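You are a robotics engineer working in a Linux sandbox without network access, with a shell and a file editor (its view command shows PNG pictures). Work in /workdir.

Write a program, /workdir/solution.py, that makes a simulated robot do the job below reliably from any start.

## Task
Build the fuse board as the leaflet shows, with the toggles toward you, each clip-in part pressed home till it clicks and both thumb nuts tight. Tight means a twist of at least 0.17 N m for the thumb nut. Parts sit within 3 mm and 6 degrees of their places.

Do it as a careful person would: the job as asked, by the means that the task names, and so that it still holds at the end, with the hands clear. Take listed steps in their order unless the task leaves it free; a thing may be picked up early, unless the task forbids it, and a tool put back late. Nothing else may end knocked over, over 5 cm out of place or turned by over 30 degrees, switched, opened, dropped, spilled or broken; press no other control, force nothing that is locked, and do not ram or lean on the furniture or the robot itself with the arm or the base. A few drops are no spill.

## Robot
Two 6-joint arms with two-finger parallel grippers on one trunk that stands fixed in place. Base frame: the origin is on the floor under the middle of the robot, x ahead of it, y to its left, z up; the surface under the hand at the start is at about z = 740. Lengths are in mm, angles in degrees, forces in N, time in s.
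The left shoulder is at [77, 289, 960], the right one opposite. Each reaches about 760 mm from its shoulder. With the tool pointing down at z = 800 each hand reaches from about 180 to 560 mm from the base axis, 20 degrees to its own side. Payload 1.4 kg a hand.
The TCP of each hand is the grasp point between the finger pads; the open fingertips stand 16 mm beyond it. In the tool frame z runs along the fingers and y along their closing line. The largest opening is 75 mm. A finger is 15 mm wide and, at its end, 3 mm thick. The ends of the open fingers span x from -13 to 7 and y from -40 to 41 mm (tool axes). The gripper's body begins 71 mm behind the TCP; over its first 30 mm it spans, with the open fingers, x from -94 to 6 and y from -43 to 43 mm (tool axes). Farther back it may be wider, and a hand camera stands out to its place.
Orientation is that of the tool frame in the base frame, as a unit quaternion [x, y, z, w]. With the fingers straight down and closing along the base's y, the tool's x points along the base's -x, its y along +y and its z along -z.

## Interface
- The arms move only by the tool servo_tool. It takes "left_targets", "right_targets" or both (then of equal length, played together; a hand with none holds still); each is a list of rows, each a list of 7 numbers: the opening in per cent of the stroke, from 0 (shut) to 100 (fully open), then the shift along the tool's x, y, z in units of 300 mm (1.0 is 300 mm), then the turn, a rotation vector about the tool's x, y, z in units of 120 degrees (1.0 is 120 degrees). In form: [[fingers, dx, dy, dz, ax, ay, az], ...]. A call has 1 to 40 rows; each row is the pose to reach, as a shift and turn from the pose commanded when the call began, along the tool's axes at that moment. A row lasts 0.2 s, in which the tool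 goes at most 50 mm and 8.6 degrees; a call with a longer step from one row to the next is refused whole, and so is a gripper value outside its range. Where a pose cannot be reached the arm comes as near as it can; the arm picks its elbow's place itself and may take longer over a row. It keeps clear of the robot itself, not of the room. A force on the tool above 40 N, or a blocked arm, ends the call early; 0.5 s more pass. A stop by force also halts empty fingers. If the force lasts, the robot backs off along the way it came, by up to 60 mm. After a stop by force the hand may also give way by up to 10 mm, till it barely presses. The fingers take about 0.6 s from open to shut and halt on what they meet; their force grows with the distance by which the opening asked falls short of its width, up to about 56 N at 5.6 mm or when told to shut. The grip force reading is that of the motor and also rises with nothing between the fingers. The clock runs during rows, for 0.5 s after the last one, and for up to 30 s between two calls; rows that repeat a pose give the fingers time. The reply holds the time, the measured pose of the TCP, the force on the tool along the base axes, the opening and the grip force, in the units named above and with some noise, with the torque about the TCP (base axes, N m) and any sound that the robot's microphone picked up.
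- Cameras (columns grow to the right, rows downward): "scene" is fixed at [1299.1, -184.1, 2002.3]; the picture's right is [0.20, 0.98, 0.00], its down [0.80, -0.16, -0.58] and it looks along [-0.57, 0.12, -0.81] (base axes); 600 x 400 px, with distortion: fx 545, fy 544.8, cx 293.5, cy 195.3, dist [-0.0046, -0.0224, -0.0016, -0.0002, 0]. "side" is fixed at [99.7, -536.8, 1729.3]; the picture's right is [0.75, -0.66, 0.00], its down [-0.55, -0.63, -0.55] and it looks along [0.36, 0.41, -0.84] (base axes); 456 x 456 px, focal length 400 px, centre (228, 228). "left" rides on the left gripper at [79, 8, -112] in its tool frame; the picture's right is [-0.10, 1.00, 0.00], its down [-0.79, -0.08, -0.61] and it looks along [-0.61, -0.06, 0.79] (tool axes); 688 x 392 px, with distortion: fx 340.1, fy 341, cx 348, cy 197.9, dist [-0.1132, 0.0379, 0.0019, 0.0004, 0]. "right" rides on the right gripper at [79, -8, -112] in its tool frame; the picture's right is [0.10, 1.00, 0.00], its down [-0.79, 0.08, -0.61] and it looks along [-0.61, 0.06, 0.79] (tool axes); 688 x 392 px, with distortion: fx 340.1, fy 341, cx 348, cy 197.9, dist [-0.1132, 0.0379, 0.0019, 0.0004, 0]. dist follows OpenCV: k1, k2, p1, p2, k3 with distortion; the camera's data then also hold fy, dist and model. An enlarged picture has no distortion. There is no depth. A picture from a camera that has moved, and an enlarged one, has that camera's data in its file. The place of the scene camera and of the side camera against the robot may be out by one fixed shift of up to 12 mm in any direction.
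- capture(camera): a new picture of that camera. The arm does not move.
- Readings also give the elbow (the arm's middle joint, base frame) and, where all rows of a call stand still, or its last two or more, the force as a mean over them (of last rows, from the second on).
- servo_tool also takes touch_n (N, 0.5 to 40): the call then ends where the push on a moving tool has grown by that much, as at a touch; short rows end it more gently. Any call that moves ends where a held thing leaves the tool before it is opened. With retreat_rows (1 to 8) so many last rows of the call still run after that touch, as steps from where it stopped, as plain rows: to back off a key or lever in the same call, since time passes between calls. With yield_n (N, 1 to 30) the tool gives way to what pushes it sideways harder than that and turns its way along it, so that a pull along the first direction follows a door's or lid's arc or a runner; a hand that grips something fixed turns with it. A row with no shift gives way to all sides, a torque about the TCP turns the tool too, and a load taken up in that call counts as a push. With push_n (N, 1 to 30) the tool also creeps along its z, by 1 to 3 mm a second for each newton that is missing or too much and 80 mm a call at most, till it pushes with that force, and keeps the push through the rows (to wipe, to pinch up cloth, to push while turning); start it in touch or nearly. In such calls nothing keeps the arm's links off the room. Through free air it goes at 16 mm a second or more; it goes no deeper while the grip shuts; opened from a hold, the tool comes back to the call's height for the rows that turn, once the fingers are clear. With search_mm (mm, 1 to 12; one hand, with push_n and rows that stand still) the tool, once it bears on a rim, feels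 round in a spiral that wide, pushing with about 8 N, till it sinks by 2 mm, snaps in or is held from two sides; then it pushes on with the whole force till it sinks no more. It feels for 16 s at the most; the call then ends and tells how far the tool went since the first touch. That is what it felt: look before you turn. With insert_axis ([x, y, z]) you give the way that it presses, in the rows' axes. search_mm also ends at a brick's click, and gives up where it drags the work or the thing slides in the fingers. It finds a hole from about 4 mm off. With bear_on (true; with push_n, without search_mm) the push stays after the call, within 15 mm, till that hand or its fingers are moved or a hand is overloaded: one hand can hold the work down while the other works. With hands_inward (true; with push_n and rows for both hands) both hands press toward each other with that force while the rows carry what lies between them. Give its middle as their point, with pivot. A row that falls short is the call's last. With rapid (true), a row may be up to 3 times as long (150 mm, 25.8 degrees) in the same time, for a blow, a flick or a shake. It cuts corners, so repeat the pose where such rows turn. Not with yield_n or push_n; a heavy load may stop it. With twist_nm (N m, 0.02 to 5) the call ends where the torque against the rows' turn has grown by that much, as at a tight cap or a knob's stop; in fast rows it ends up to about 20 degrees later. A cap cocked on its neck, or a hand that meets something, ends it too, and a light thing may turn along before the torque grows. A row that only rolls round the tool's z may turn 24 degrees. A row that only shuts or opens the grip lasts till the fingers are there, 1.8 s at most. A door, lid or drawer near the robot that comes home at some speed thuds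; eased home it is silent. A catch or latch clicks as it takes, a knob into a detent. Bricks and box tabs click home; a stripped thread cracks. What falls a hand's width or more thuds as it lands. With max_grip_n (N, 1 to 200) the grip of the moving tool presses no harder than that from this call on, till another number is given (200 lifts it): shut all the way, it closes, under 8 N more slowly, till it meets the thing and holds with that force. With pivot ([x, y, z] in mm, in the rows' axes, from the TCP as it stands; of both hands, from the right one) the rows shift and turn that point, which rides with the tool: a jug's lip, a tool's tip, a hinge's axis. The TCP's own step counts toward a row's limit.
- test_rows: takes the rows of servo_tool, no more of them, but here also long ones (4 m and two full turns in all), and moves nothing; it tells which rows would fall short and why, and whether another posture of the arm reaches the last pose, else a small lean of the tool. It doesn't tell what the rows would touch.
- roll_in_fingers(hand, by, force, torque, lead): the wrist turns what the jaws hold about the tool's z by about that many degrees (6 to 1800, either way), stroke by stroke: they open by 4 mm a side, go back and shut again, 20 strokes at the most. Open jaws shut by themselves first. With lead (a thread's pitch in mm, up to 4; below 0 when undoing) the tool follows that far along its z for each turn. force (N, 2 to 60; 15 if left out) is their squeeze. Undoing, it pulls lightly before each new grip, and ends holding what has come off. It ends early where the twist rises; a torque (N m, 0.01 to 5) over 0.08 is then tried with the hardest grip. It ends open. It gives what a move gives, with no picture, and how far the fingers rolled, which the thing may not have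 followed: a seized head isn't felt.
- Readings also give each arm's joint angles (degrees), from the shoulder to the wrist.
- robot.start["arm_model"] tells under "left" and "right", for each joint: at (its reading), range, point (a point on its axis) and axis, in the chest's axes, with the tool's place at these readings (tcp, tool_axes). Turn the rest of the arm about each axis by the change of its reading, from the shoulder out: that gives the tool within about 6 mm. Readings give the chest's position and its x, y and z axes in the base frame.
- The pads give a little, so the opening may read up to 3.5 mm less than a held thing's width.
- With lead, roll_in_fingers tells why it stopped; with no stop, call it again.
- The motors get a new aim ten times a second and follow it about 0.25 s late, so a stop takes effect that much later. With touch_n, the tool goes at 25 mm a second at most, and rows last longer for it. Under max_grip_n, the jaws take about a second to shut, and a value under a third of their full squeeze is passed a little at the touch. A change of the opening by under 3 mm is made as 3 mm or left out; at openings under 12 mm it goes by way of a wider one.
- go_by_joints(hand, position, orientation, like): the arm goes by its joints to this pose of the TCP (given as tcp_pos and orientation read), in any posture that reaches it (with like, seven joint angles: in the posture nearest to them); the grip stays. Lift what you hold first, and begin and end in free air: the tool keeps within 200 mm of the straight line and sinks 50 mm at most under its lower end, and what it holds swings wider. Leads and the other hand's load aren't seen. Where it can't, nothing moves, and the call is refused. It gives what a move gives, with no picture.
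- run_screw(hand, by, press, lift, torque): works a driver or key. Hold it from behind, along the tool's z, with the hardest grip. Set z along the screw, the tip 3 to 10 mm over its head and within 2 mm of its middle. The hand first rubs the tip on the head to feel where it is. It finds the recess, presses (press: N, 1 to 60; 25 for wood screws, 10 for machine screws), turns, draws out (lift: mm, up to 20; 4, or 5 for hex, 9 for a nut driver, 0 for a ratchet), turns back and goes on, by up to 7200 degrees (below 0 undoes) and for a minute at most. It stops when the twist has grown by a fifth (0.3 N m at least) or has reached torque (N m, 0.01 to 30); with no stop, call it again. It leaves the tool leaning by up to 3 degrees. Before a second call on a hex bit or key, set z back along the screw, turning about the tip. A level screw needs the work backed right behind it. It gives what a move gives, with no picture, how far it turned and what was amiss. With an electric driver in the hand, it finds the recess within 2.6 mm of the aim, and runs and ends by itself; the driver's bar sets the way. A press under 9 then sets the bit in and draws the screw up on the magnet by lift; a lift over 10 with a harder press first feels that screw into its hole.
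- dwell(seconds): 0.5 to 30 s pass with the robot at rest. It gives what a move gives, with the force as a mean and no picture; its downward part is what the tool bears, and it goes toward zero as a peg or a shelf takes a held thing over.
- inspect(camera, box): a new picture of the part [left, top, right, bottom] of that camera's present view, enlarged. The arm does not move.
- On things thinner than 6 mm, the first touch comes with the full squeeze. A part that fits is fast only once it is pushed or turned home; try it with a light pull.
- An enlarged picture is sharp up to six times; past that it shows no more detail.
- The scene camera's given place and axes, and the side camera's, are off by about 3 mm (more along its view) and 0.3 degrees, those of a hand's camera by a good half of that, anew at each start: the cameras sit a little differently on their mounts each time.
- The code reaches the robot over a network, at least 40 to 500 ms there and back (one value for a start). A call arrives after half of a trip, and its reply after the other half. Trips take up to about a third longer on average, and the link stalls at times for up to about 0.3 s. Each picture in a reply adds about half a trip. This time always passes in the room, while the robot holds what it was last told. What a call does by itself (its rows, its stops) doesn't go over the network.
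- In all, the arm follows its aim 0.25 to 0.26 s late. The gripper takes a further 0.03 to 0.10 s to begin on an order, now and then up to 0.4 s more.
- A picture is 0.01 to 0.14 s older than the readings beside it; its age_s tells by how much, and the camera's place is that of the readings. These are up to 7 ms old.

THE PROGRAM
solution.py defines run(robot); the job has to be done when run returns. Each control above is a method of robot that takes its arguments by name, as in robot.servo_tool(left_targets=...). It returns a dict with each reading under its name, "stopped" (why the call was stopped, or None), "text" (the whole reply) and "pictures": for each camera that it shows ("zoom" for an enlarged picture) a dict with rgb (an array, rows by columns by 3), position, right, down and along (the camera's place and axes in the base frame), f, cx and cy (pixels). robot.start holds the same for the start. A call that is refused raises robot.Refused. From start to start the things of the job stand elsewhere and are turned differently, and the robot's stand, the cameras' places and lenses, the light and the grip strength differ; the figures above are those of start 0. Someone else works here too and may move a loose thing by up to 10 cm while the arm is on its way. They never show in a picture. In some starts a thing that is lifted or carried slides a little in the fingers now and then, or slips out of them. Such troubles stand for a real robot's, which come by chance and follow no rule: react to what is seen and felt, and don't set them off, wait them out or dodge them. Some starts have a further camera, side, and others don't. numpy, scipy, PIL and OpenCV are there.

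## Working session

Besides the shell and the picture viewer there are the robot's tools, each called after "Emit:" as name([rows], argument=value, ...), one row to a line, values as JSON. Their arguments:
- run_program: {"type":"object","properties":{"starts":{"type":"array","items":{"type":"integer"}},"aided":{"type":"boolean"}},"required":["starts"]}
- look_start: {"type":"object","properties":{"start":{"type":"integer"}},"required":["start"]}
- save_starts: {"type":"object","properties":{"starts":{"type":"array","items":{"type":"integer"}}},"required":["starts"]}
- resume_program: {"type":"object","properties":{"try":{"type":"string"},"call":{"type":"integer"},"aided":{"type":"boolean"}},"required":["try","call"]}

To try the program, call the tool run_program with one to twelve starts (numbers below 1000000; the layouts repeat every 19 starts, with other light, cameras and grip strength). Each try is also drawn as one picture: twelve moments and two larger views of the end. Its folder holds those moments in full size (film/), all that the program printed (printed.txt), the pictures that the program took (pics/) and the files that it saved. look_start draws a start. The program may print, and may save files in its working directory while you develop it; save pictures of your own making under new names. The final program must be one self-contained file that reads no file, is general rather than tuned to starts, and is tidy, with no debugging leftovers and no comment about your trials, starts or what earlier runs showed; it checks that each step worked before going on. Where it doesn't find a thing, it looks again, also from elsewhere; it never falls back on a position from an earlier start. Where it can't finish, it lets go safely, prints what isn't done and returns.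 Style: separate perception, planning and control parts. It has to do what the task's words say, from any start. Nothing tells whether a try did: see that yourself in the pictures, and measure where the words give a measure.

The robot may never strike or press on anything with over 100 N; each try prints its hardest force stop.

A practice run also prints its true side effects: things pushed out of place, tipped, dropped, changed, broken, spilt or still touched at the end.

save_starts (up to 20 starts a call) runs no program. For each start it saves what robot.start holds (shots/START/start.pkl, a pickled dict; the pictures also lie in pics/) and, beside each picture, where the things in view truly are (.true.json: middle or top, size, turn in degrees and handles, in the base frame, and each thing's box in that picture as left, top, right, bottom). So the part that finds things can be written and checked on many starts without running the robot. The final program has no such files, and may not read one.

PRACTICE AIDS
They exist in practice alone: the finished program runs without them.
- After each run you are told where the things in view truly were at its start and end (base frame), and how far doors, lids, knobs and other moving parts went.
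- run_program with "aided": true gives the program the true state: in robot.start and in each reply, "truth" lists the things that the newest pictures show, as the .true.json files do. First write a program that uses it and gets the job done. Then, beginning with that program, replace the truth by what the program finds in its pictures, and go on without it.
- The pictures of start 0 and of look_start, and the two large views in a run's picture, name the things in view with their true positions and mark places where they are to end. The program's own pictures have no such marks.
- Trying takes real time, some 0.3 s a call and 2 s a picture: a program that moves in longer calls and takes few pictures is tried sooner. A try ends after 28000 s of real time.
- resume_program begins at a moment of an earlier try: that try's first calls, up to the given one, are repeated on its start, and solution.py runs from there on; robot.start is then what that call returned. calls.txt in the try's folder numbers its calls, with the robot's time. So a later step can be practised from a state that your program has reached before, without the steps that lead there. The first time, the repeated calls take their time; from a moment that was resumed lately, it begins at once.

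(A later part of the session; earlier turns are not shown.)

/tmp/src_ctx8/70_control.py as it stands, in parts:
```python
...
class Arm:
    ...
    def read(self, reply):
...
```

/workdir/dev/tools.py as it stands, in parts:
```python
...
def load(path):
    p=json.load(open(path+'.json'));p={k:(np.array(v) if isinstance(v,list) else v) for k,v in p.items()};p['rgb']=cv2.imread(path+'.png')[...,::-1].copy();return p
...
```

View /tmp/m.jpg

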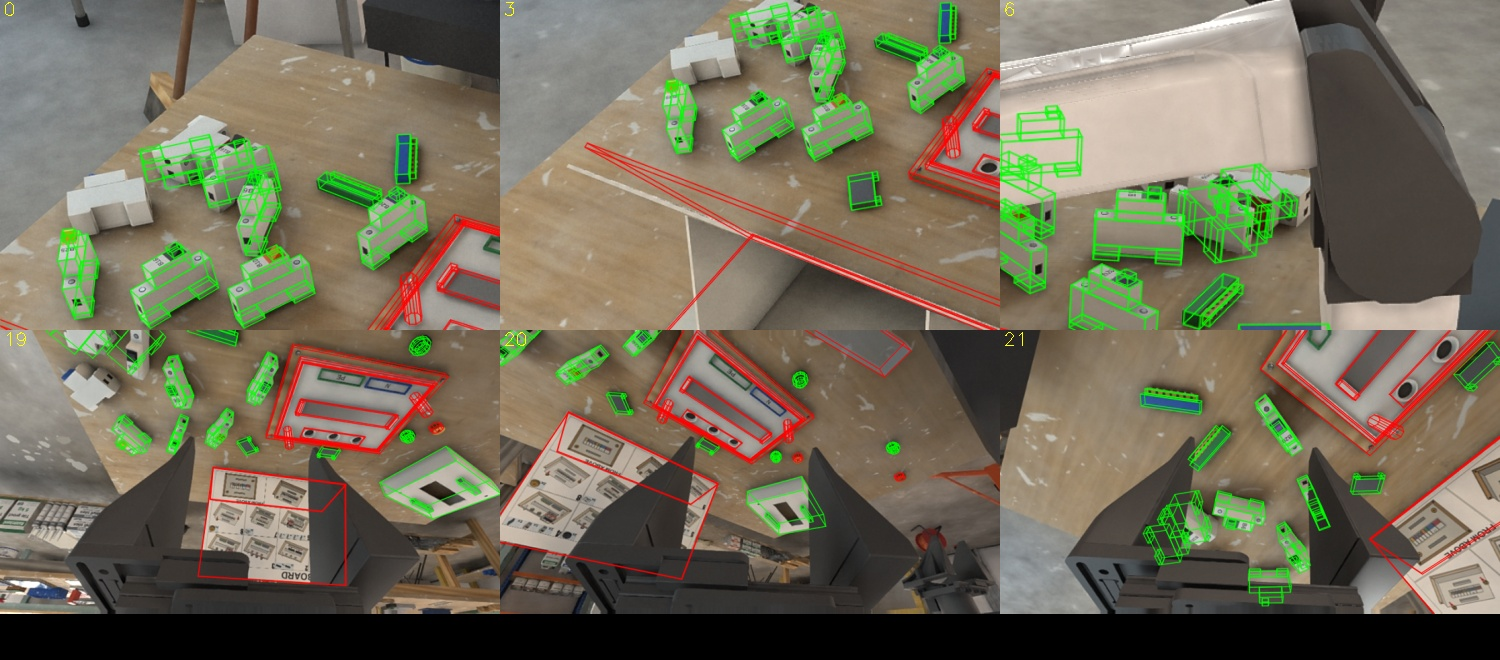

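Emit:
save_starts(starts=[20,40,21,22,23,24,25,26,27,28,29,30,31,32,33,34,35,36,37,38])

```text
shots/20: start.pkl, pics/000_scene.true.json, pics/000_right.true.json, pics/000_left.true.json, pics/000_side.true.json
shots/40: start.pkl, pics/000_scene.true.json, pics/000_right.true.json, pics/000_left.true.json, pics/000_side.true.json
shots/21: start.pkl, pics/000_scene.true.json, pics/000_right.true.json, pics/000_left.true.json, pics/000_side.true.json
shots/22: start.pkl, pics/000_scene.true.json, pics/000_right.true.json, pics/000_left.true.json, pics/000_side.true.json
shots/23: start.pkl, pics/000_scene.true.json, pics/000_right.true.json, pics/000_left.true.json, pics/000_side.true.json
shots/24: start.pkl, pics/000_scene.true.json, pics/000_right.true.json, pics/000_left.true.json, pics/000_side.true.json
shots/25: start.pkl, pics/000_scene.true.json, pics/000_right.true.json, pics/000_left.true.json, pics/000_side.true.json
shots/26: start.pkl, pics/000_scene.true.json, pics/000_right.true.json, pics/000_left.true.json, pics/000_side.true.json
shots/27: start.pkl, pics/000_scene.true.json, pics/000_right.true.json, pics/000_left.true.json, pics/000_side.true.json
shots/28: start.pkl, pics/000_scene.true.json, pics/000_right.true.json, pics/000_left.true.json, pics/000_side.true.json
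shots/29: start.pkl, pics/000_scene.true.json, pics/000_right.true.json, pics/000_left.true.json, pics/000_side.true.json
shots/30: start.pkl, pics/000_scene.true.json, pics/000_right.true.json, pics/000_left.true.json, pics/000_side.true.json
shots/31: start.pkl, pics/000_scene.true.json, pics/000_right.true.json, pics/000_left.true.json, pics/000_side.true.json
shots/32: start.pkl, pics/000_scene.true.json, pics/000_right.true.json, pics/000_left.true.json, pics/000_side.true.json
shots/33: start.pkl, pics/000_scene.true.json, pics/000_right.true.json, pics/000_left.true.json, pics/000_side.true.json
shots/34: start.pkl, pics/000_scene.true.json, pics/000_right.true.json, pics/000_left.true.json, pics/000_side.true.json
shots/35: start.pkl, pics/000_scene.true.json, pics/000_right.true.json, pics/000_left.true.json, pics/000_side.true.json
shots/36: start.pkl, pics/000_scene.true.json, pics/000_right.true.json, pics/000_left.true.json, pics/000_side.true.json
shots/37: start.pkl, pics/000_scene.true.json, pics/000_right.true.json, pics/000_left.true.json, pics/000_side.true.json
shots/38: start.pkl, pics/000_scene.true.json, pics/000_right.true.json, pics/000_left.true.json, pics/000_side.true.json
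```

```bash
cd /workdir; cat > /tmp/c.py <<'E'
exec(open('/workdir/dev/tools.py').read())
S=sorted(int(d) for d in os.listdir('shots'))
for s in S:
    st=pickle.load(open(f'shots/{s}/start.pkl','rb'));P=st['pictures']
    print(s,*[np.round(P[n]['position']).astype(int).tolist() for n in ('scene','side') if n in P],end=' | ')
E
python3 /tmp/c.py; sed -n '/^class View/,/^def /p' src/30_vision.py | head -90
```

```text
0 [1299, -184, 2002] [100, -537, 1729] | 1 [761, 639, 1652] [-446, 851, 2170] | 2 [867, -676, 1520] [257, 815, 1520] | 3 [330, -815, 1554] [821, 586, 1719] | 4 [976, 554, 1686] [254, -693, 1685] | 5 [971, -369, 1740] [-7, 450, 1740] | 6 [1285, 752, 1720] [33, -1327, 1956] | 7 [62, 1198, 1616] [-195, 1941, 2054] | 8 [1219, 42, 1637] [267, -815, 1562] | 9 [1501, 781, 1681] [-24, 819, 1498] | 10 [193, 710, 1553] [-18, -1132, 1758] | 11 [1074, -470, 1600] [-168, 995, 2174] | 12 [158, 469, 1720] [330, -736, 1738] | 13 [701, 609, 1754] [117, 795, 1494] | 14 [1180, 822, 1628] [70, 626, 1984] | 15 [-57, -848, 1966] [893, -688, 1710] | 16 [1503, -20, 1999] [252, -956, 1523] | 17 [975, -491, 1732] [-46, 841, 1247] | 18 [164, 820, 1572] [-42, 1511, 1851] | 20 [1220, 285, 1578] [-40, 1051, 1593] | 21 [26, 1065, 1697] [1009, 227, 1719] | 22 [623, 733, 1711] [130, -1432, 1942] | 23 [1071, -634, 1535] [30, -982, 1816] | 24 [964, 660, 1422] [-210, 1030, 2212] | 25 [1037, 333, 1703] [56, 649, 1977] | 26 [186, 1202, 1679] [-433, 1283, 1891] | 27 [1122, 481, 1535] [82, -802, 1481] | 28 [1350, -116, 1588] [52, 799, 1588] | 29 [1212, 567, 1934] [180, 727, 1525] | 30 [317, 523, 1732] [193, -557, 1732] | 31 [377, -992, 1457] [29, -915, 1956] | 32 [840, -731, 1559] [237, -689, 1643] | 33 [211, -899, 1430] [1060, 553, 1421] | 34 [1254, -814, 1878] [214, 669, 1644] | 35 [1284, -136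, 1727] [212, -759, 1726] | 36 [1047, -532, 1665] [214, -632, 1665] | 37 [999, 425, 1638] [13, -371, 1737] | 38 [136, 825, 1424] [819, 810, 1424] | 40 [198, -771, 1537] [1273, -661, 1746] | class View:
    """A picture without distortion, with the pose of its camera and whatever blocks its sight."""

    def __init__(self, picture):
        rgb, self.f = picture['rgb'], picture['f']
        self.centre = np.array([picture['cx'], picture['cy']]) - .5
        self.valid = np.ones(rgb.shape[:2], np.uint8)
        self.size = np.array(rgb.shape[1::-1])
        self.margin = self.size // 24 * ('dist' in picture)
        if 'dist' in picture:
            lens = np.array([[self.f, 0, self.centre[0]], [0, picture.get('fy', self.f), self.centre[1]], [0, 0, 1]])
            self.centre = self.centre + self.margin
            ideal = np.array([[self.f, 0, self.centre[0]], [0, self.f, self.centre[1]], [0, 0, 1]])
            size = (self.size + 2 * self.margin).tolist()
            maps = cv2.initUndistortRectifyMap(lens, np.asarray(picture['dist']), None, ideal, size, cv2.CV_32FC1)
            rgb = cv2.remap(rgb, *maps, cv2.INTER_CUBIC, borderMode=cv2.BORDER_REPLICATE)
            self.valid = cv2.remap(self.valid, *maps, cv2.INTER_NEAREST)
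        self.valid = cv2.erode(self.valid, np.ones((5, 5), np.uint8), borderValue=0)
        axes = np.c_[picture['right'], picture['down'], picture['along']]
        self.raw, self.frame = rgb, pose(Rotation.from_matrix(axes).as_matrix(), picture['position'])
        self.camera, self.balance = None, np.full(3, .01)
        self.blockers = []
        self.slopes = {}

    def project(self, points):
        local = apply(inverse(self.frame), points)
        return local[..., :2] / np.maximum(local[..., 2:], 1) * self.f + self.centre

    def rays(self, pixels):
        flat = (np.asarray(pixels) - self.centre) / self.f
        return unit(np.concatenate([flat, np.ones_like(flat[..., :1])], -1) @ self.frame[:3, :3].T)

    def on_plane(self, pixels, height):
        rays = self.rays(pixels)
        return self.frame[:3, 3] + rays * (height - self.frame[2, 3]) / np.minimum(rays[..., 2:], -1e-3)

    def box_round(self, points, closest=4):
        """The box of the picture that shows these points, enlarged so many times at most."""
        pixels = self.project(points) - self.margin
        middle, size = (pixels.max(0) + pixels.min(0)) / 2, np.ptp(pixels, axis=0)
        half = self.size / 2 * np.clip(np.max(size / self.size), 1 / closest, 1)
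        middle = np.clip(middle, half, self.size - half)
        return [round(edge) for edge in (*(middle - half), *(middle + half))]

    def covers(self, pixels):
        return self.lookup(self.valid, pixels, cv2.INTER_NEAREST) > 0

    def colours(self, points):
        pixels = self.project(points)
        return self.lookup(self.raw, pixels[self.covers(pixels)])

    @staticmethod
    def lookup(image, pixels, method=cv2.INTER_LINEAR):
        pixels = np.asarray(pixels, np.float32)
        count = pixels.size // 2
        grid = np.resize(pixels, (count // 512 + 1, 512, 2))
        values = cv2.remap(image, grid, None, method).reshape(-1, *image.shape[2:])
        return values[:count].reshape(pixels.shape[:-1] + image.shape[2:])

    def gradients(self, blur):
        if blur not in self.slopes:
            smooth = cv2.GaussianBlur(opponent((self.raw * self.balance).astype(np.float32)), (0, 0), blur)
            self.slopes[blur] = [cv2.Scharr(smooth, -1, *order, scale=np.hypot(blur, 1) * 2.5 / 32) for order in ((1, 0), (0, 1))]
        return self.slopes[blur]

    def trace(self, things, pixels):
        """Distance, paint, normal and index of the nearest of some placed shapes along each pixel's ray."""
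        rays = self.rays(pixels)
        best = [np.full(len(rays), np.inf), np.zeros(len(rays), int), np.zeros((len(rays), 3)), np.full(len(rays), -1)]
        for index, (shape, frame) in enumerate(things):
            eye, local = apply(inverse(frame), self.frame[:3, 3]), rays @ frame[:3, :3]
            offset = shape.middle - eye
            near = np.nonzero(offset @ offset - (local @ offset) ** 2 < shape.radius ** 2)[0]
            if len(near):
                distance, paint, normal = shape.trace(eye, local[near])
                nearer = distance < best[0][near]
                for store, values in zip(best, (distance, paint, normal, np.full(len(near), index))):
                    store[near[nearer]] = values[nearer]
        return best


class Outline:
    """Points on the edges of a placed shape that a view shows, and the contrast expected there."""

    def __init__(self, view, shape, frame, others=(), count=400, backdrop=WOOD):
        eye = apply(inverse(frame), view.frame[:3, 3])
        tails, heads = shape.corners[shape.ends[:, 0]], shape.corners[shape.ends[:, 1]]
        facing = np.einsum('nkc,nc->nk', shape.sides, eye - tails) > 0
        sharp = np.sum(shape.sides[:, 0] * shape.sides[:, 1], 1) < .88
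        spans = view.project(apply(frame, heads)) - view.project(apply(frame, tails))
```

```bash
cd /workdir; f(){ sed -n "/^STEP $2 /,/^STEP $3 /p" runs/047_start$1/dbg.txt | grep -v "CHECK\|  grip \|settle\|register\|reach \[\|no way" | cut -c1-${5:-135} | head -$4; }; echo == 80; f 80 3 4 42; echo == 187; f 187 4 5 32; echo == 124; f 124 4 5 50 110 | grep -v refit
```

```text
== 80
STEP 3 grommet
MOVE grommet right seat 4.8 at [289. 126.] grip [-4.4  0.  26.1] [ 0.4  0.  -0.9] [-0.9  0.  -0.4] 28 goal [552.3 -50.7 756.9] 8s
    refit [-0.1 -0.  -0.1 -0.3 -0.1  0.1] TRUE-est [0.4 0.9 0.2] tilt 1 yaw -5.0
    refit [-0.6  0.1  0.8 -0.1  0.2 -0. ] TRUE-est [ 0.6  0.7 -0.6] tilt 14 yaw -33.0
    measured [ 0.1  9.2 60.6 14.7 -0.1 -0.1]
    refit [-0.  -0.1  0.  -0.  -0.   0. ] TRUE-est [-0.3  0.1  0.4] tilt 14 yaw -32.0
    measured [-4.7  6.  60.6 14.4  0.6  0.3]
    refit [ 0.  -0.   0.   0.  -0.1 -0. ] TRUE-est [-0.5 -0.1  0.3] tilt 14 yaw -32.0
    measured [ 0.3  5.2 57.7 14.3 -0.1  0.1]
    at [ 0.9  4.2 15.8 14.  -0.2 -0.1] [0.1, -0.1, 2.6] [29. 50. 82. 15. 96. -4.]
    refit [-0. -0.  0. -0.  0.  0.] TRUE-est [1.4 0.3 0.1] tilt 14 yaw -33.0
    measured [ 0.7  2.3 16.8 14.1 -0.2  0. ]
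    at [ 0.1  1.7  3.2 13.6 -0.1  0.1] [-0.3, -0.9, 5.9] 
    at [-0.3 -2.   1.5 13.8 -0.   0. ] [7.4, 2.4, 2.1] 
    at [-0.5 -3.4  0.4 -1.1 -0.4 -0.2] [-4.9, -3.7, 3.3] 
    anchor [-4.9, -3.7, 3.3] clicks 0
      said[303] stopped in row 6 (right hand): the arm was blocked (hand on something outside); the commanded pose is now the measured 
    anchor [-2.5, -0.4, 6.1] clicks 0
TROUBLE the grommet did not click ['carry_out', 'clip_in']
FAILED   self.pursue(lambda: self.filled(seat), plan, 8)
    ~~~~~~~~~~~^^^^^^^^^^^^^^^^^^^^^^^^^^^^^^^^^^^^
  File "solution.py", line 2394, in pursue
    raise trouble or Trouble('it took too many moves')
  File "solution.py", line 2389, in pursue
    self.carry_out(*plan())
    ~~~~~~~~~~~~~~^^^^^^^^^
  File "solution.py", line 2449, in new
    r=old(*a,**k)
  File "solution.py", line 2358, in carry_out

END rss 581 cpu 119
== 187
STEP 4 grommet
MOVE grommet left set down 5.6 at [423. 437.] grip [-4.4  0.  20.9] [ 0.4  0.  -0.9] [-0.9  0.  -0.4] 28 goal [ 275.  -188.3  740. ] 6s
    refit [-0.8 -0.6 -1.5 -0.7 -1.   0.3] TRUE-est [ 0.9 -0.7 -0.9] tilt 1 yaw 126.0
    refit [ 0.  -0.1 -0.  -0.4 -0.1  0.2] TRUE-est [0.9 0.1 0.1] tilt 1 yaw 13.0
    anchor [0.6, -2.4, 7.0] clicks 1
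MOVE grommet right seat 3.3 at [ 274. -189.] grip [ 1.  0. 26.] [ 0.  0. -1.] [1. 0. 0.] 28 goal [ 551.  -161.1  757.1] 5s
    refit [-0.1 -0.3  0.3 -0.1  0.9  0. ] TRUE-est [2.3 0.6 0.4] tilt 0 yaw 14.0
    refit [-0.1 -0.   0.   0.   0.  -0. ] TRUE-est [ 1.3  1.4 -0.3] tilt 13 yaw -151.0
    measured [  2.5   0.7  51.1   9.3 -10.1   0.3]
    at [ 2.1  2.3 17.5  9.8 -9.9  0.2] [-1.1, -0.9, 1.4] [ 25.  57.  64.  54. 102. -96.]
    refit [  3.4  -0.1   3.5  -0.1 -12.7   0. ] TRUE-est [0.9 2.2 1.6] tilt 13 yaw -151.0
    measured [-0.1  0.8 14.8  3.3  0.9  0.8]
    refit [ 13.4  -0.1  10.6  -0.2 -54.8  -0.5] TRUE-est [1.2 2.7 3. ] tilt 26 yaw -151.0
    measured [ -5.7  -2.9  17.4 -18.   36.9   2.2]
FAILED   self.pursue(lambda: self.filled(seat), plan, 8)
    ~~~~~~~~~~~^^^^^^^^^^^^^^^^^^^^^^^^^^^^^^^^^^^^
  File "solution.py", line 2394, in pursue
    raise trouble or Trouble('it took too many moves')
  File "solution.py", line 2389, in pursue
    self.carry_out(*plan())
    ~~~~~~~~~~~~~~^^^^^^^^^
  File "solution.py", line 2449, in new
    r=old(*a,**k)
  File "solution.py", line 2358, in carry_out

END rss 548 cpu 149
== 124
STEP 4 grommet
MOVE grommet left set down 5.7 at [473. 179.] grip [-0.2  0.  20.1] [ 0.1  0.  -1. ] [1.  0.  0.1] 28 goal [ 2
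    anchor [1.0, 0.6, 4.5] clicks 1
MOVE grommet right seat 3.4 at [ 275. -117.] grip [-1.  0. 26.] [ 0.  0. -1.] [-1.  0. -0.] 28 goal [ 550.7 -1
    measured [  4.5  -0.8  54.4   9.  -10.6   0.1]
    measured [  3.7   0.9  53.4   9.1 -10.4  -0.1]
    at [ 2.   3.6 18.  10.1 -9.9 -0.1] [0.4, -0.2, 1.0] [ 25.  58.  65.  52. 101. -96.]
    measured [-0.2  1.5 15.2  2.3  3.6  0.7]
    measured [ 1.9 -2.6 11.   4.3 -2.4  0.2]
    measured [ 0.3  2.4 17.2  8.8 -8.3 -0.1]
    at [  1.5  -0.1   5.1   9.7 -10.1   0.2] [-0.8, 0.6, 4.3] 
    at [ -1.7  -1.1   3.6  10.1 -10.   -0.1] [-3.0, -6.6, 5.4] 
    at [-4.8 -2.5  1.9 -0.2  0.6  0.3] [0.3, -0.9, 1.1] 
      said[317] stopped in row 12 (right hand): the arm was blocked; the commanded pose is now the measured on
    anchor [-0.9, 2.2, 4.7] clicks 3
TROUBLE the grommet did not click ['carry_out', 'clip_in']
MOVE grommet right seat 3.1 at [ 550. -159.] grip [ 6.3  0.4 28.3] [-0.4 -0.  -0.9] [-0.9  0.   0.4] 27.3 goal
    measured [-4.  -2.2 57.2 -0.5 14.3  0.3]
    at [-3.4  1.  18.1  0.3 13.9 -0.3] [0.5, -0.6, 2.5] [  24.   47.   87.   31.  101. -109.]
    measured [-2.2  0.5 18.2 -0.3 14.2 -0.4]
    at [-3.2 -1.3  3.7  0.  13.7 -0. ] [-1.6, -0.8, 4.3] 
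    at [-0.6 -1.9  2.9 -0.1 13.3 -0.1] [0.0, 5.9, 8.3] 
    at [ 3.1 -1.1  4.5  0.  -1.2 -0.3] [-4.6, -1.2, 5.0] 
    anchor [-9.3, 5.6, 27.5] clicks 3
TROUBLE the grommet did not click ['carry_out', 'clip_in']
MOVE grommet right seat 3.9 at [ 554. -164.] grip [ 6.7  0.5 25.6] [-0.5 -0.  -0.9] [-0.9  0.   0.4] 27.3 goal
    measured [-2.9 -2.  56.9  0.1 14.1  0.1]
    at [-3.8  0.8 17.6  0.1 14.   0.1] [0.6, 0.4, 2.0] [  25.   47.   87.   30.  102. -109.]
    measured [-3.4 -0.1 17.8 -0.1 13.9  0.2]
    at [-2.5 -1.3  3.7 -0.4 13.9 -0.2] [-1.1, 0.2, 5.6] 
    at [ 0.3 -1.5  3.6 -0.3 13.8  0.1] [3.8, 6.8, 1.6] 
    at [ 2.5 -1.1  4.6 -0.1 -0.9 -0.2] [-5.1, -0.8, 5.3] 
    anchor [-9.7, 3.2, 29.0] clicks 3
TROUBLE the grommet did not click ['carry_out', 'clip_in']
MOVE grommet right seat 4.5 at [ 554. -163.] grip [ 6.6  0.4 24.8] [-0.4 -0.  -0.9] [-0.9  0.   0.4] 27.3 goal
    measured [-3.8 -1.3 56.8 -0.  14.   0.1]
    at [-4.1 -0.2 17.4  0.1 14.1  0.1] [0.2, 1.3, 0.4] [  25.   47.   87.   30.  102. -109.]
```

```bash
cd /workdir; ls; ls src dev; wc src/*; free -m
```

```text
__pycache__
dev
pics
runs
shots
solution.py
src
start0
dev:
a.png
ana10.py
ana11.py
ana12.py
ana13.py
ana14.py
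ana15.py
ana17.py
ana18.py
ana6.pkl
ana6.py
ana6b.py
ana6c.py
ana8.py
ana9.py
b.png
base.py
blob.py
board.pkl
build.sh
c.png
col.py
conv.py
data
det.py
det.sh
exp1.py
exp10.py
exp11.py
exp12.py
exp13.py
exp14.py
exp15.py
exp2.py
exp3.py
exp4.py
exp5.py
exp6.py
exp7.py
exp8.py
exp9.py
fitboard.py
fitfix.py
fitnut.py
fitparts.py
flex.py
flex2.py
flex3.py
fric.py
fric2.py
hand.py
hooks.py
kin.py
lab.py
log.sh
m.py
map.py
mont.py
off.py
par.sh
params.py
plan.py
rect.py
reg.py
resume.py
scenes0.png
scenes1.png
scenes2.png
scenes3.png
show.py
sub.py
sum.sh
sv.py
tail.py
tools.py
trueboard.pkl
trueboard.py

src:
10_geometry.py
20_models.py
30_vision.py
40_calibration.py
50_survey.py
60_planning.py
70_control.py
75_eyes.py
80_job.py
90_hands.py
95_run.py
   209   1030   8504 src/10_geometry.py
   303   2248  15560 src/20_models.py
   231   1537  12836 src/30_vision.py
    92    517   4505 src/40_calibration.py
   251   1577  13836 src/50_survey.py
   464   3375  26415 src/60_planning.py
   235   1334  12267 src/70_control.py
    45    238   2246 src/75_eyes.py
   204   1138  10323 src/80_job.py
   254   1384  12759 src/90_hands.py
   138    661   6416 src/95_run.py
  2426  15039 125667 total
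               total        used        free      shared  buff/cache   available
Mem:            3984         373        3321          13         519        3611
Swap:              0           0           0
```

```bash
cd /workdir; cat src/95_run.py
```

```text
# ======================================================================================
# The job: what to do next, and what to do when something goes wrong
# ======================================================================================

class Planner:
    """Chooses the next move for the scene as it is."""

    def __init__(self, scene):
        self.scene = scene

    def takings(self, part, obstacles):
        arms = self.scene.arms
        options = ([Options.held(arm) for arm in arms if arm.held is part]
                   or [Options.at(arm, part.kind, grips_of(part.kind), part.frame, obstacles) for arm in arms])
        return [option for option in options if len(option.frames)]

    def drag(self, part, obstacles):
        moves = [plan_drag(part.kind, part.frame, arm, obstacles) for arm in self.scene.arms]
        return min(filter(None, moves), key=lambda move: move.cost, default=None)

    def aside(self, part, keep_free=()):
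        obstacles = self.scene.obstacles(part)
        return plan_aside(part.kind, self.takings(part, obstacles), self.scene.area, obstacles, keep_free)

    def unblock(self, part, way):
        """A move that clears away one of the fewest neighbours that keep some way from being used on a part."""
        scene = self.scene
        blockers = sorted((other for other in scene.loose() if other is not part), key=lambda other: -norm(other.middle - part.middle))
        if not way(part, scene.obstacles(part, *blockers)):
            return None, None
        blockers = [other for other in blockers if norm(other.middle - part.middle) < 300 + part.kind.shape.radius]
        for other in list(blockers):
            if way(part, scene.obstacles(part, *(rest for rest in blockers if rest is not other))):
                blockers.remove(other)
        return next(((move, other) for other in blockers if (move := self.aside(other, [way_to(part)]))), (None, None))

    def free(self, part):
        """A move toward having a part in the open, and the part that it is for."""
        steps = (lambda: (self.aside(part), part), lambda: self.unblock(part, self.takings),
                 lambda: (self.drag(part, self.scene.obstacles(part)), part), lambda: self.unblock(part, self.drag))
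        return next((plan for step in steps if (plan := step())[0]), (None, None))

    def toward_seat(self, kind, seat):
        """A move toward filling a seat, and the part that it is for."""
        scene, plans = self.scene, []
        parts = [arm.held for arm in scene.arms if arm.held] or scene.loose(kind)
        for part in (part for part in parts if part.kind is kind):
            obstacles = scene.obstacles(part)
            plans.append((plan_move(kind, self.takings(part, obstacles), scene.arms, scene.board @ seat, scene.area, obstacles), part))
        return (min((plan for plan in plans if plan[0]), key=lambda plan: plan[0].cost, default=None)
                or next((plan for part in parts if (plan := self.free(part))[0]), (None, None)))

    def shut_in(self, part):
        """Whether a part lies behind the board, where no hand will get at it once the parts before it are in."""
        x, y, _ = apply(inverse(self.scene.board), part.middle)
        last = max(index for index, (kind, _) in enumerate(ASSEMBLY) if kind is part.kind)
        built = [(kind.hull, self.scene.board @ seat) for kind, seat in ASSEMBLY[:last]]
        return abs(x) < 200 and y > 100 and all(option.grips.costs.min() > 8
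                                                 for option in self.takings(part, self.scene.obstacles(*self.scene.loose()) + built))


class Job:
    def __init__(self, scene):
        self.scene, self.planner, self.hands = scene, Planner(scene), Handler(scene)

    def carry_out(self, move, part):
        if move is None:
            raise Trouble('no way to move it was found')
        if move.action == 'drag':
            return self.hands.drag(part, move)
        if not move.arm.held:
            self.hands.take(part, move)
        if move.action == 'set down':
            return self.hands.set_down(move.arm, move.goal)
        if move.action == 'hand over':
            return self.hands.hand_over(move.arm, move.goal, move.second_grip)
        fit = {HOOD: self.hands.lay_on, NUT: self.hands.screw_on}.get(part.kind, self.hands.clip_in)
        return fit(move.arm, inverse(self.scene.board) @ move.goal)

    def recover(self, trouble):
        for arm in self.scene.arms:
            if not arm.aim_known:
                arm.anchor()
            if not arm.held:
                self.hands.withdraw(arm)
        if isinstance(trouble, Lost):
            self.scene.search(trouble.part)

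    def pursue(self, done, plan, patience):
        """Plan and move till a goal is reached, getting over so many troubles at most."""
        trouble = None
        for _ in range(3 * patience):
            try:
                if trouble:
                    self.recover(trouble)
                trouble = None
                if done():
                    return
                self.carry_out(*plan())
            except Trouble as new:
                trouble, patience = new, patience - 1
                if patience < 0:
                    break
        raise trouble or Trouble('it took too many moves')

    def fetch_early(self):
        """Bring out the parts that the rail's row would shut in."""
        for part in self.scene.loose():
            try:
                self.pursue(lambda: not any(arm.held for arm in self.scene.arms) and not self.planner.shut_in(part),
                            lambda: self.planner.free(next((arm.held for arm in self.scene.arms if arm.held), part)), 4)
            except Trouble as trouble:
                self.recover(trouble)

    def filled(self, seat):
        return any(part.seated and norm((part.frame - self.scene.board @ seat)[:3, 3]) < 1 for part in self.scene.parts)

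    def install(self, kind, seat):
        def plan():
            if not self.scene.loose(kind):
                self.scene.take_stock()
            return self.planner.toward_seat(kind, seat)

        self.pursue(lambda: self.filled(seat), plan, 8)


def run(robot):
    scene = Scene(robot)
    job = Job(scene)
    scene.calibrate()
    scene.take_stock()
    job.fetch_early()
    for kind, seat in ASSEMBLY:
        job.install(kind, seat)
    for arm in scene.arms:
        scene.park(arm)
```

```bash
cd /workdir; cat src/80_job.py
```

```text
# ======================================================================================
# The scene: what is known about the things on the table, and how it is kept true
# ======================================================================================

# Bearing from the shoulder, distance from it, height, yaw and lean of a hand that looks over its half of the table.
LOOKOUTS = ((25, 250, 1040, 0, 8), (-5, 260, 1080, 0, 14), (-35, 280, 1080, 0, 14),
            (-10, 330, 960, 70, -10), (10, 330, 960, -70, -10), (-20, 400, 1030, 30, 14))
GOOD_FIT, HELD_FIT = .38, .3
HOLD_SPREAD = np.array([1, .5, 1, 1.2, 2.5, 1.2])


@dataclass(eq=False)
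class Part:
    kind: Kind
    frame: np.ndarray
    seated: bool = False

    @property
    def middle(self):
        return apply(self.frame, self.kind.shape.middle)

    @property
    def corners(self):
        return apply(self.frame, self.kind.hull.corners)


class Scene:
    def __init__(self, robot):
        self.calibration = Calibration(pose(rot_z(-90), (480, 0, TABLE)))
        self.arms = [Arm(robot, name, self.calibration) for name in SIDES]
        self.cameras = Cameras(robot, self.arms)
        self.leaflet = self.board @ shift(0, 170, 0)
        self.parts = []

    @property
    def board(self):
        return self.calibration.board

    @property
    def area(self):
        """The part of the bench round the board where things can lie."""
        return self.board[:2, 3:] + [[-300, 400], [-600, 600]]

    def other(self, arm):
        return self.arms[arm is self.arms[0]]

    def placed(self, without):
        for arm in self.arms:
            if arm.held:
                arm.held.frame = arm.tool @ inverse(arm.hold)
        return [part for part in self.parts if part not in without]

    def loose(self, kind=None):
        return [part for part in self.parts if not part.seated and kind in (None, part.kind)]

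    def obstacles(self, *without):
        return ([(BOARD_HULL, self.board), (LEAFLET.hull, self.leaflet), (TRUNK, np.eye(4))]
                + [(part.kind.hull, part.frame) for part in self.placed(without)])

    def scenery(self, *without):
        return [(BOARD, self.board), (LEAFLET.shape, self.leaflet)] + [(part.kind.shape, part.frame) for part in self.placed(without)]

    def travel(self, arm, posture, opening=None):
        load = arm.held and apply(inverse(arm.hold), arm.held.kind.skin)
        obstacles = self.obstacles(arm.held) + self.other(arm).body()
        arm.model.base = arm.model.usual_base
        arm.follow(plan_route(arm, arm.joints, posture, max(arm.width, opening or 0), obstacles, load), opening=opening)

    def park(self, arm):
        if np.abs(arm.joints - arm.home).max() > 8:
            self.travel(arm, arm.home)

    def sight_board(self, arm, view, doubt):
        """Fit the board in a hand's picture and let that improve the calibration."""
        fit = fit_pose([view], BOARD, self.board, doubt * np.array([9, 9, 9, 2.5, 2.5, 2.5]), pivot=view.frame)
        fit = fit_pose([view], BOARD, fit.frame, (3, 3, 3, 1, 1, 1), pivot=fit.frame, count=600)
        if fit.score > .4 and fit.points > 150:
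            self.calibration.add(arm.side, arm.motors, arm.slack, view.frame, fit)
            return True
        return False

    def calibrate(self):
        for arm in self.arms:
            arm.anchor()
            self.park(arm)
        fit = find_board(self.cameras.take('scene', cube_round(np.array([480, 0, TABLE]), 330)))
        self.calibration.restart(pose(rot_z(heading(fit.frame[:3, 0])), (*fit.frame[:2, 3], TABLE)))
        self.leaflet = self.board @ shift(0, 170, 0)
        for arm in self.arms:
            eyes, seen = [], 0
            while seen < 6 and len(eyes) < 10:
                target = self.board[:3, 3] + 20 * Z
                self.travel(arm, plan_viewpoint(arm, target, max(220, 340 - 30 * seen), self.obstacles(), eyes))
                view = self.cameras.take(arm.name)
                eyes.append(view.frame[:3, 3])
                seen += self.sight_board(arm, view, max(.25, 1 / (1 + seen)))
            self.park(arm)
        for name in self.cameras.fixed:
            view = self.cameras.take(name, apply(self.board, BOARD.corners))
            fit = fit_pose([view], BOARD, self.board, (8, 8, 8, .3, .3, .3), pivot=view.frame)
            if fit.score > GOOD_FIT:
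                self.cameras.corrections[name] = self.board @ inverse(fit.frame)

    def overview(self):
        """Pictures of the whole table from the fixed cameras and from both hands."""
        views = []
        for name in self.cameras.fixed:
            for x, y in itertools.product((-115, 175), (-400, 0, 400)):
                tile = self.board[:3, 3] + (x, y, 0) + list(itertools.product((-170, 170), (-230, 230), (0, 70)))
                views.append(self.cameras.take(name, tile, 6))
        for arm in self.arms:
            for bearing, distance, height, yaw, lean in LOOKOUTS:
                place = (60, 300 * arm.side, height) + rot_z(bearing * arm.side) @ X * distance
                posture = arm.model.solve(pose(pointing_down((bearing + yaw) * arm.side, lean), place))
                if arm.model.margins(posture).min() > 1:
                    self.travel(arm, posture)
                    views.append(self.cameras.take(arm.name))
            self.park(arm)
        return views

    def take_stock(self):
        """Look over the whole table for the parts that are not yet fitted."""
        views, self.parts = self.overview(), [part for part in self.parts if part.seated]
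        known = [(BOARD_HULL, self.board), (TRUNK, np.eye(4))] + [(part.kind.hull, part.frame) for part in self.parts]
        self.cameras.rebalance(views, known)
        survey = Survey(views, known)
        self.leaflet = find_leaflet(survey.best_views(LEAFLET.shape, self.board @ shift(0, 225, 0), 5), self.board)
        survey.accept(LEAFLET, self.leaflet)
        wanted = [kind for kind, _ in ASSEMBLY]
        for part in self.parts:
            wanted.remove(part.kind)
        self.parts += [Part(kind, frame) for kind, frame, _ in survey.find_all(wanted, self.area)]

    def search(self, part):
        """Find a part anew near its last place."""
        spot, eyes = np.r_[part.middle[:2], TABLE + 15], []
        arm = self.arms[int(spot[1] < 0)]
        self.parts.remove(part)
        views = []
        for _ in range(3):
            self.travel(arm, plan_viewpoint(arm, spot, 270, self.obstacles(), eyes))
            views.append(self.cameras.take(arm.name))
            eyes.append(views[-1].frame[:3, 3])
        views += [self.cameras.take(name, cube_round(spot, 170), 6) for name in self.cameras.fixed]
        score, frame = Survey(views, self.obstacles()).find(part.kind, np.clip(spot[:2, None] + [-190, 190], *self.area.T[..., None]))
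        if score < LEAST_MATCH:
            raise Trouble(f'the {part.kind.name} is not to be found')
        part.frame = frame
        self.parts.append(part)

    def match(self, view, part, frame, spread, pivot=None):
        """Fit a part to a picture; the score tells how well both edges and colour agree."""
        others = self.scenery(part)
        fit = fit_pose([view], part.kind.shape, frame, spread, others, pivot)
        fit.score *= min(1, fit.points / 40) * min(1, .4 + key_share(view, part.kind, fit.frame, others))
        return fit

    def relocate(self, part, view):
        """Bring a loose part's pose up to date from a close picture. Returns whether it is still about where it was."""
        kind, middle = part.kind, shift(part.middle)
        guesses = [part.frame]
        if not kind.round:
            guesses += [middle @ pose(rot_z(180)) @ inverse(middle) @ part.frame, part.frame @ pose(rot_z(180))]
        guesses = [guess for index, guess in enumerate(guesses) if all(distance_between(kind, guess, other) > 1 for other in guesses[:index])]
        for doubt in (4, 12):
            spread = (doubt, doubt, 1.5, .4, .4, .01 if kind.round else 2 + doubt)
            fits = [self.match(view, part, guess, spread) for guess in guesses]
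            guess, best = max(zip(guesses, fits), key=lambda pair: pair[1].score + .03 * (pair[1] is fits[0]))
            if best.score > GOOD_FIT:
                frame = weigh_fits(kind.shape, guess, middle, np.diag(np.square((20, 20, 1, .2, .2, 20))), [(view, best)], 110 / kind.shape.radius)
                stayed, part.frame = distance_between(kind, frame, part.frame) < 9, frame
                return stayed
        raise Lost(part, 'is not where it was')

    def refit_held(self, arm, views):
        """Measure how a part sits in the fingers. A picture only tells where it is across the line of sight."""
        part, pads = arm.held, arm.tool @ shift(0, 0, 8)
        frame = arm.tool @ inverse(arm.hold)
        slide = unit(pads[2, :3] * (1, 0, 1))
        for doubt in (1, 3):
            spread = HOLD_SPREAD * (doubt, 1, doubt, 1, doubt, 1)
            fits = [self.match(view, part, frame, spread * (2.5, 2, 2.5, 1, 1.5, 1), pads) for view in views]
            if fits[0].score > HELD_FIT:
                break
        else:
            raise Trouble(f'the {part.kind.name} does not sit in the fingers as it should')
        good = [(view, fit) for view, fit in zip(views, fits) if fit.score > HELD_FIT]
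        part.frame = weigh_fits(part.kind.shape, frame, pads, doubt_matrix(spread, 1.5 * doubt * slide), good,
                                150 / part.kind.shape.radius if len(views) > 1 else 20)
        arm.hold = inverse(part.frame) @ arm.tool

    def register(self, arm):
        """Set an arm's model right for the place at hand by its picture of the board. Returns the picture."""
        view = self.cameras.take(arm.name)
        built = Shape(BOARD.solids + [solid.moved(inverse(self.board) @ part.frame) for part in self.parts
                                      if part.seated for solid in part.kind.shape.solids])
        loose = [(part.kind.shape, part.frame) for part in self.placed(()) if not part.seated]
        fit = fit_pose([view], built, self.board, (1.2, 1.2, 1.2, .25, .25, .25), loose, view.frame, 1200)
        if fit.score > .3:
            arm.model.base = self.board @ inverse(fit.frame) @ arm.model.base
            arm.sighted(view, False)
        return view
```

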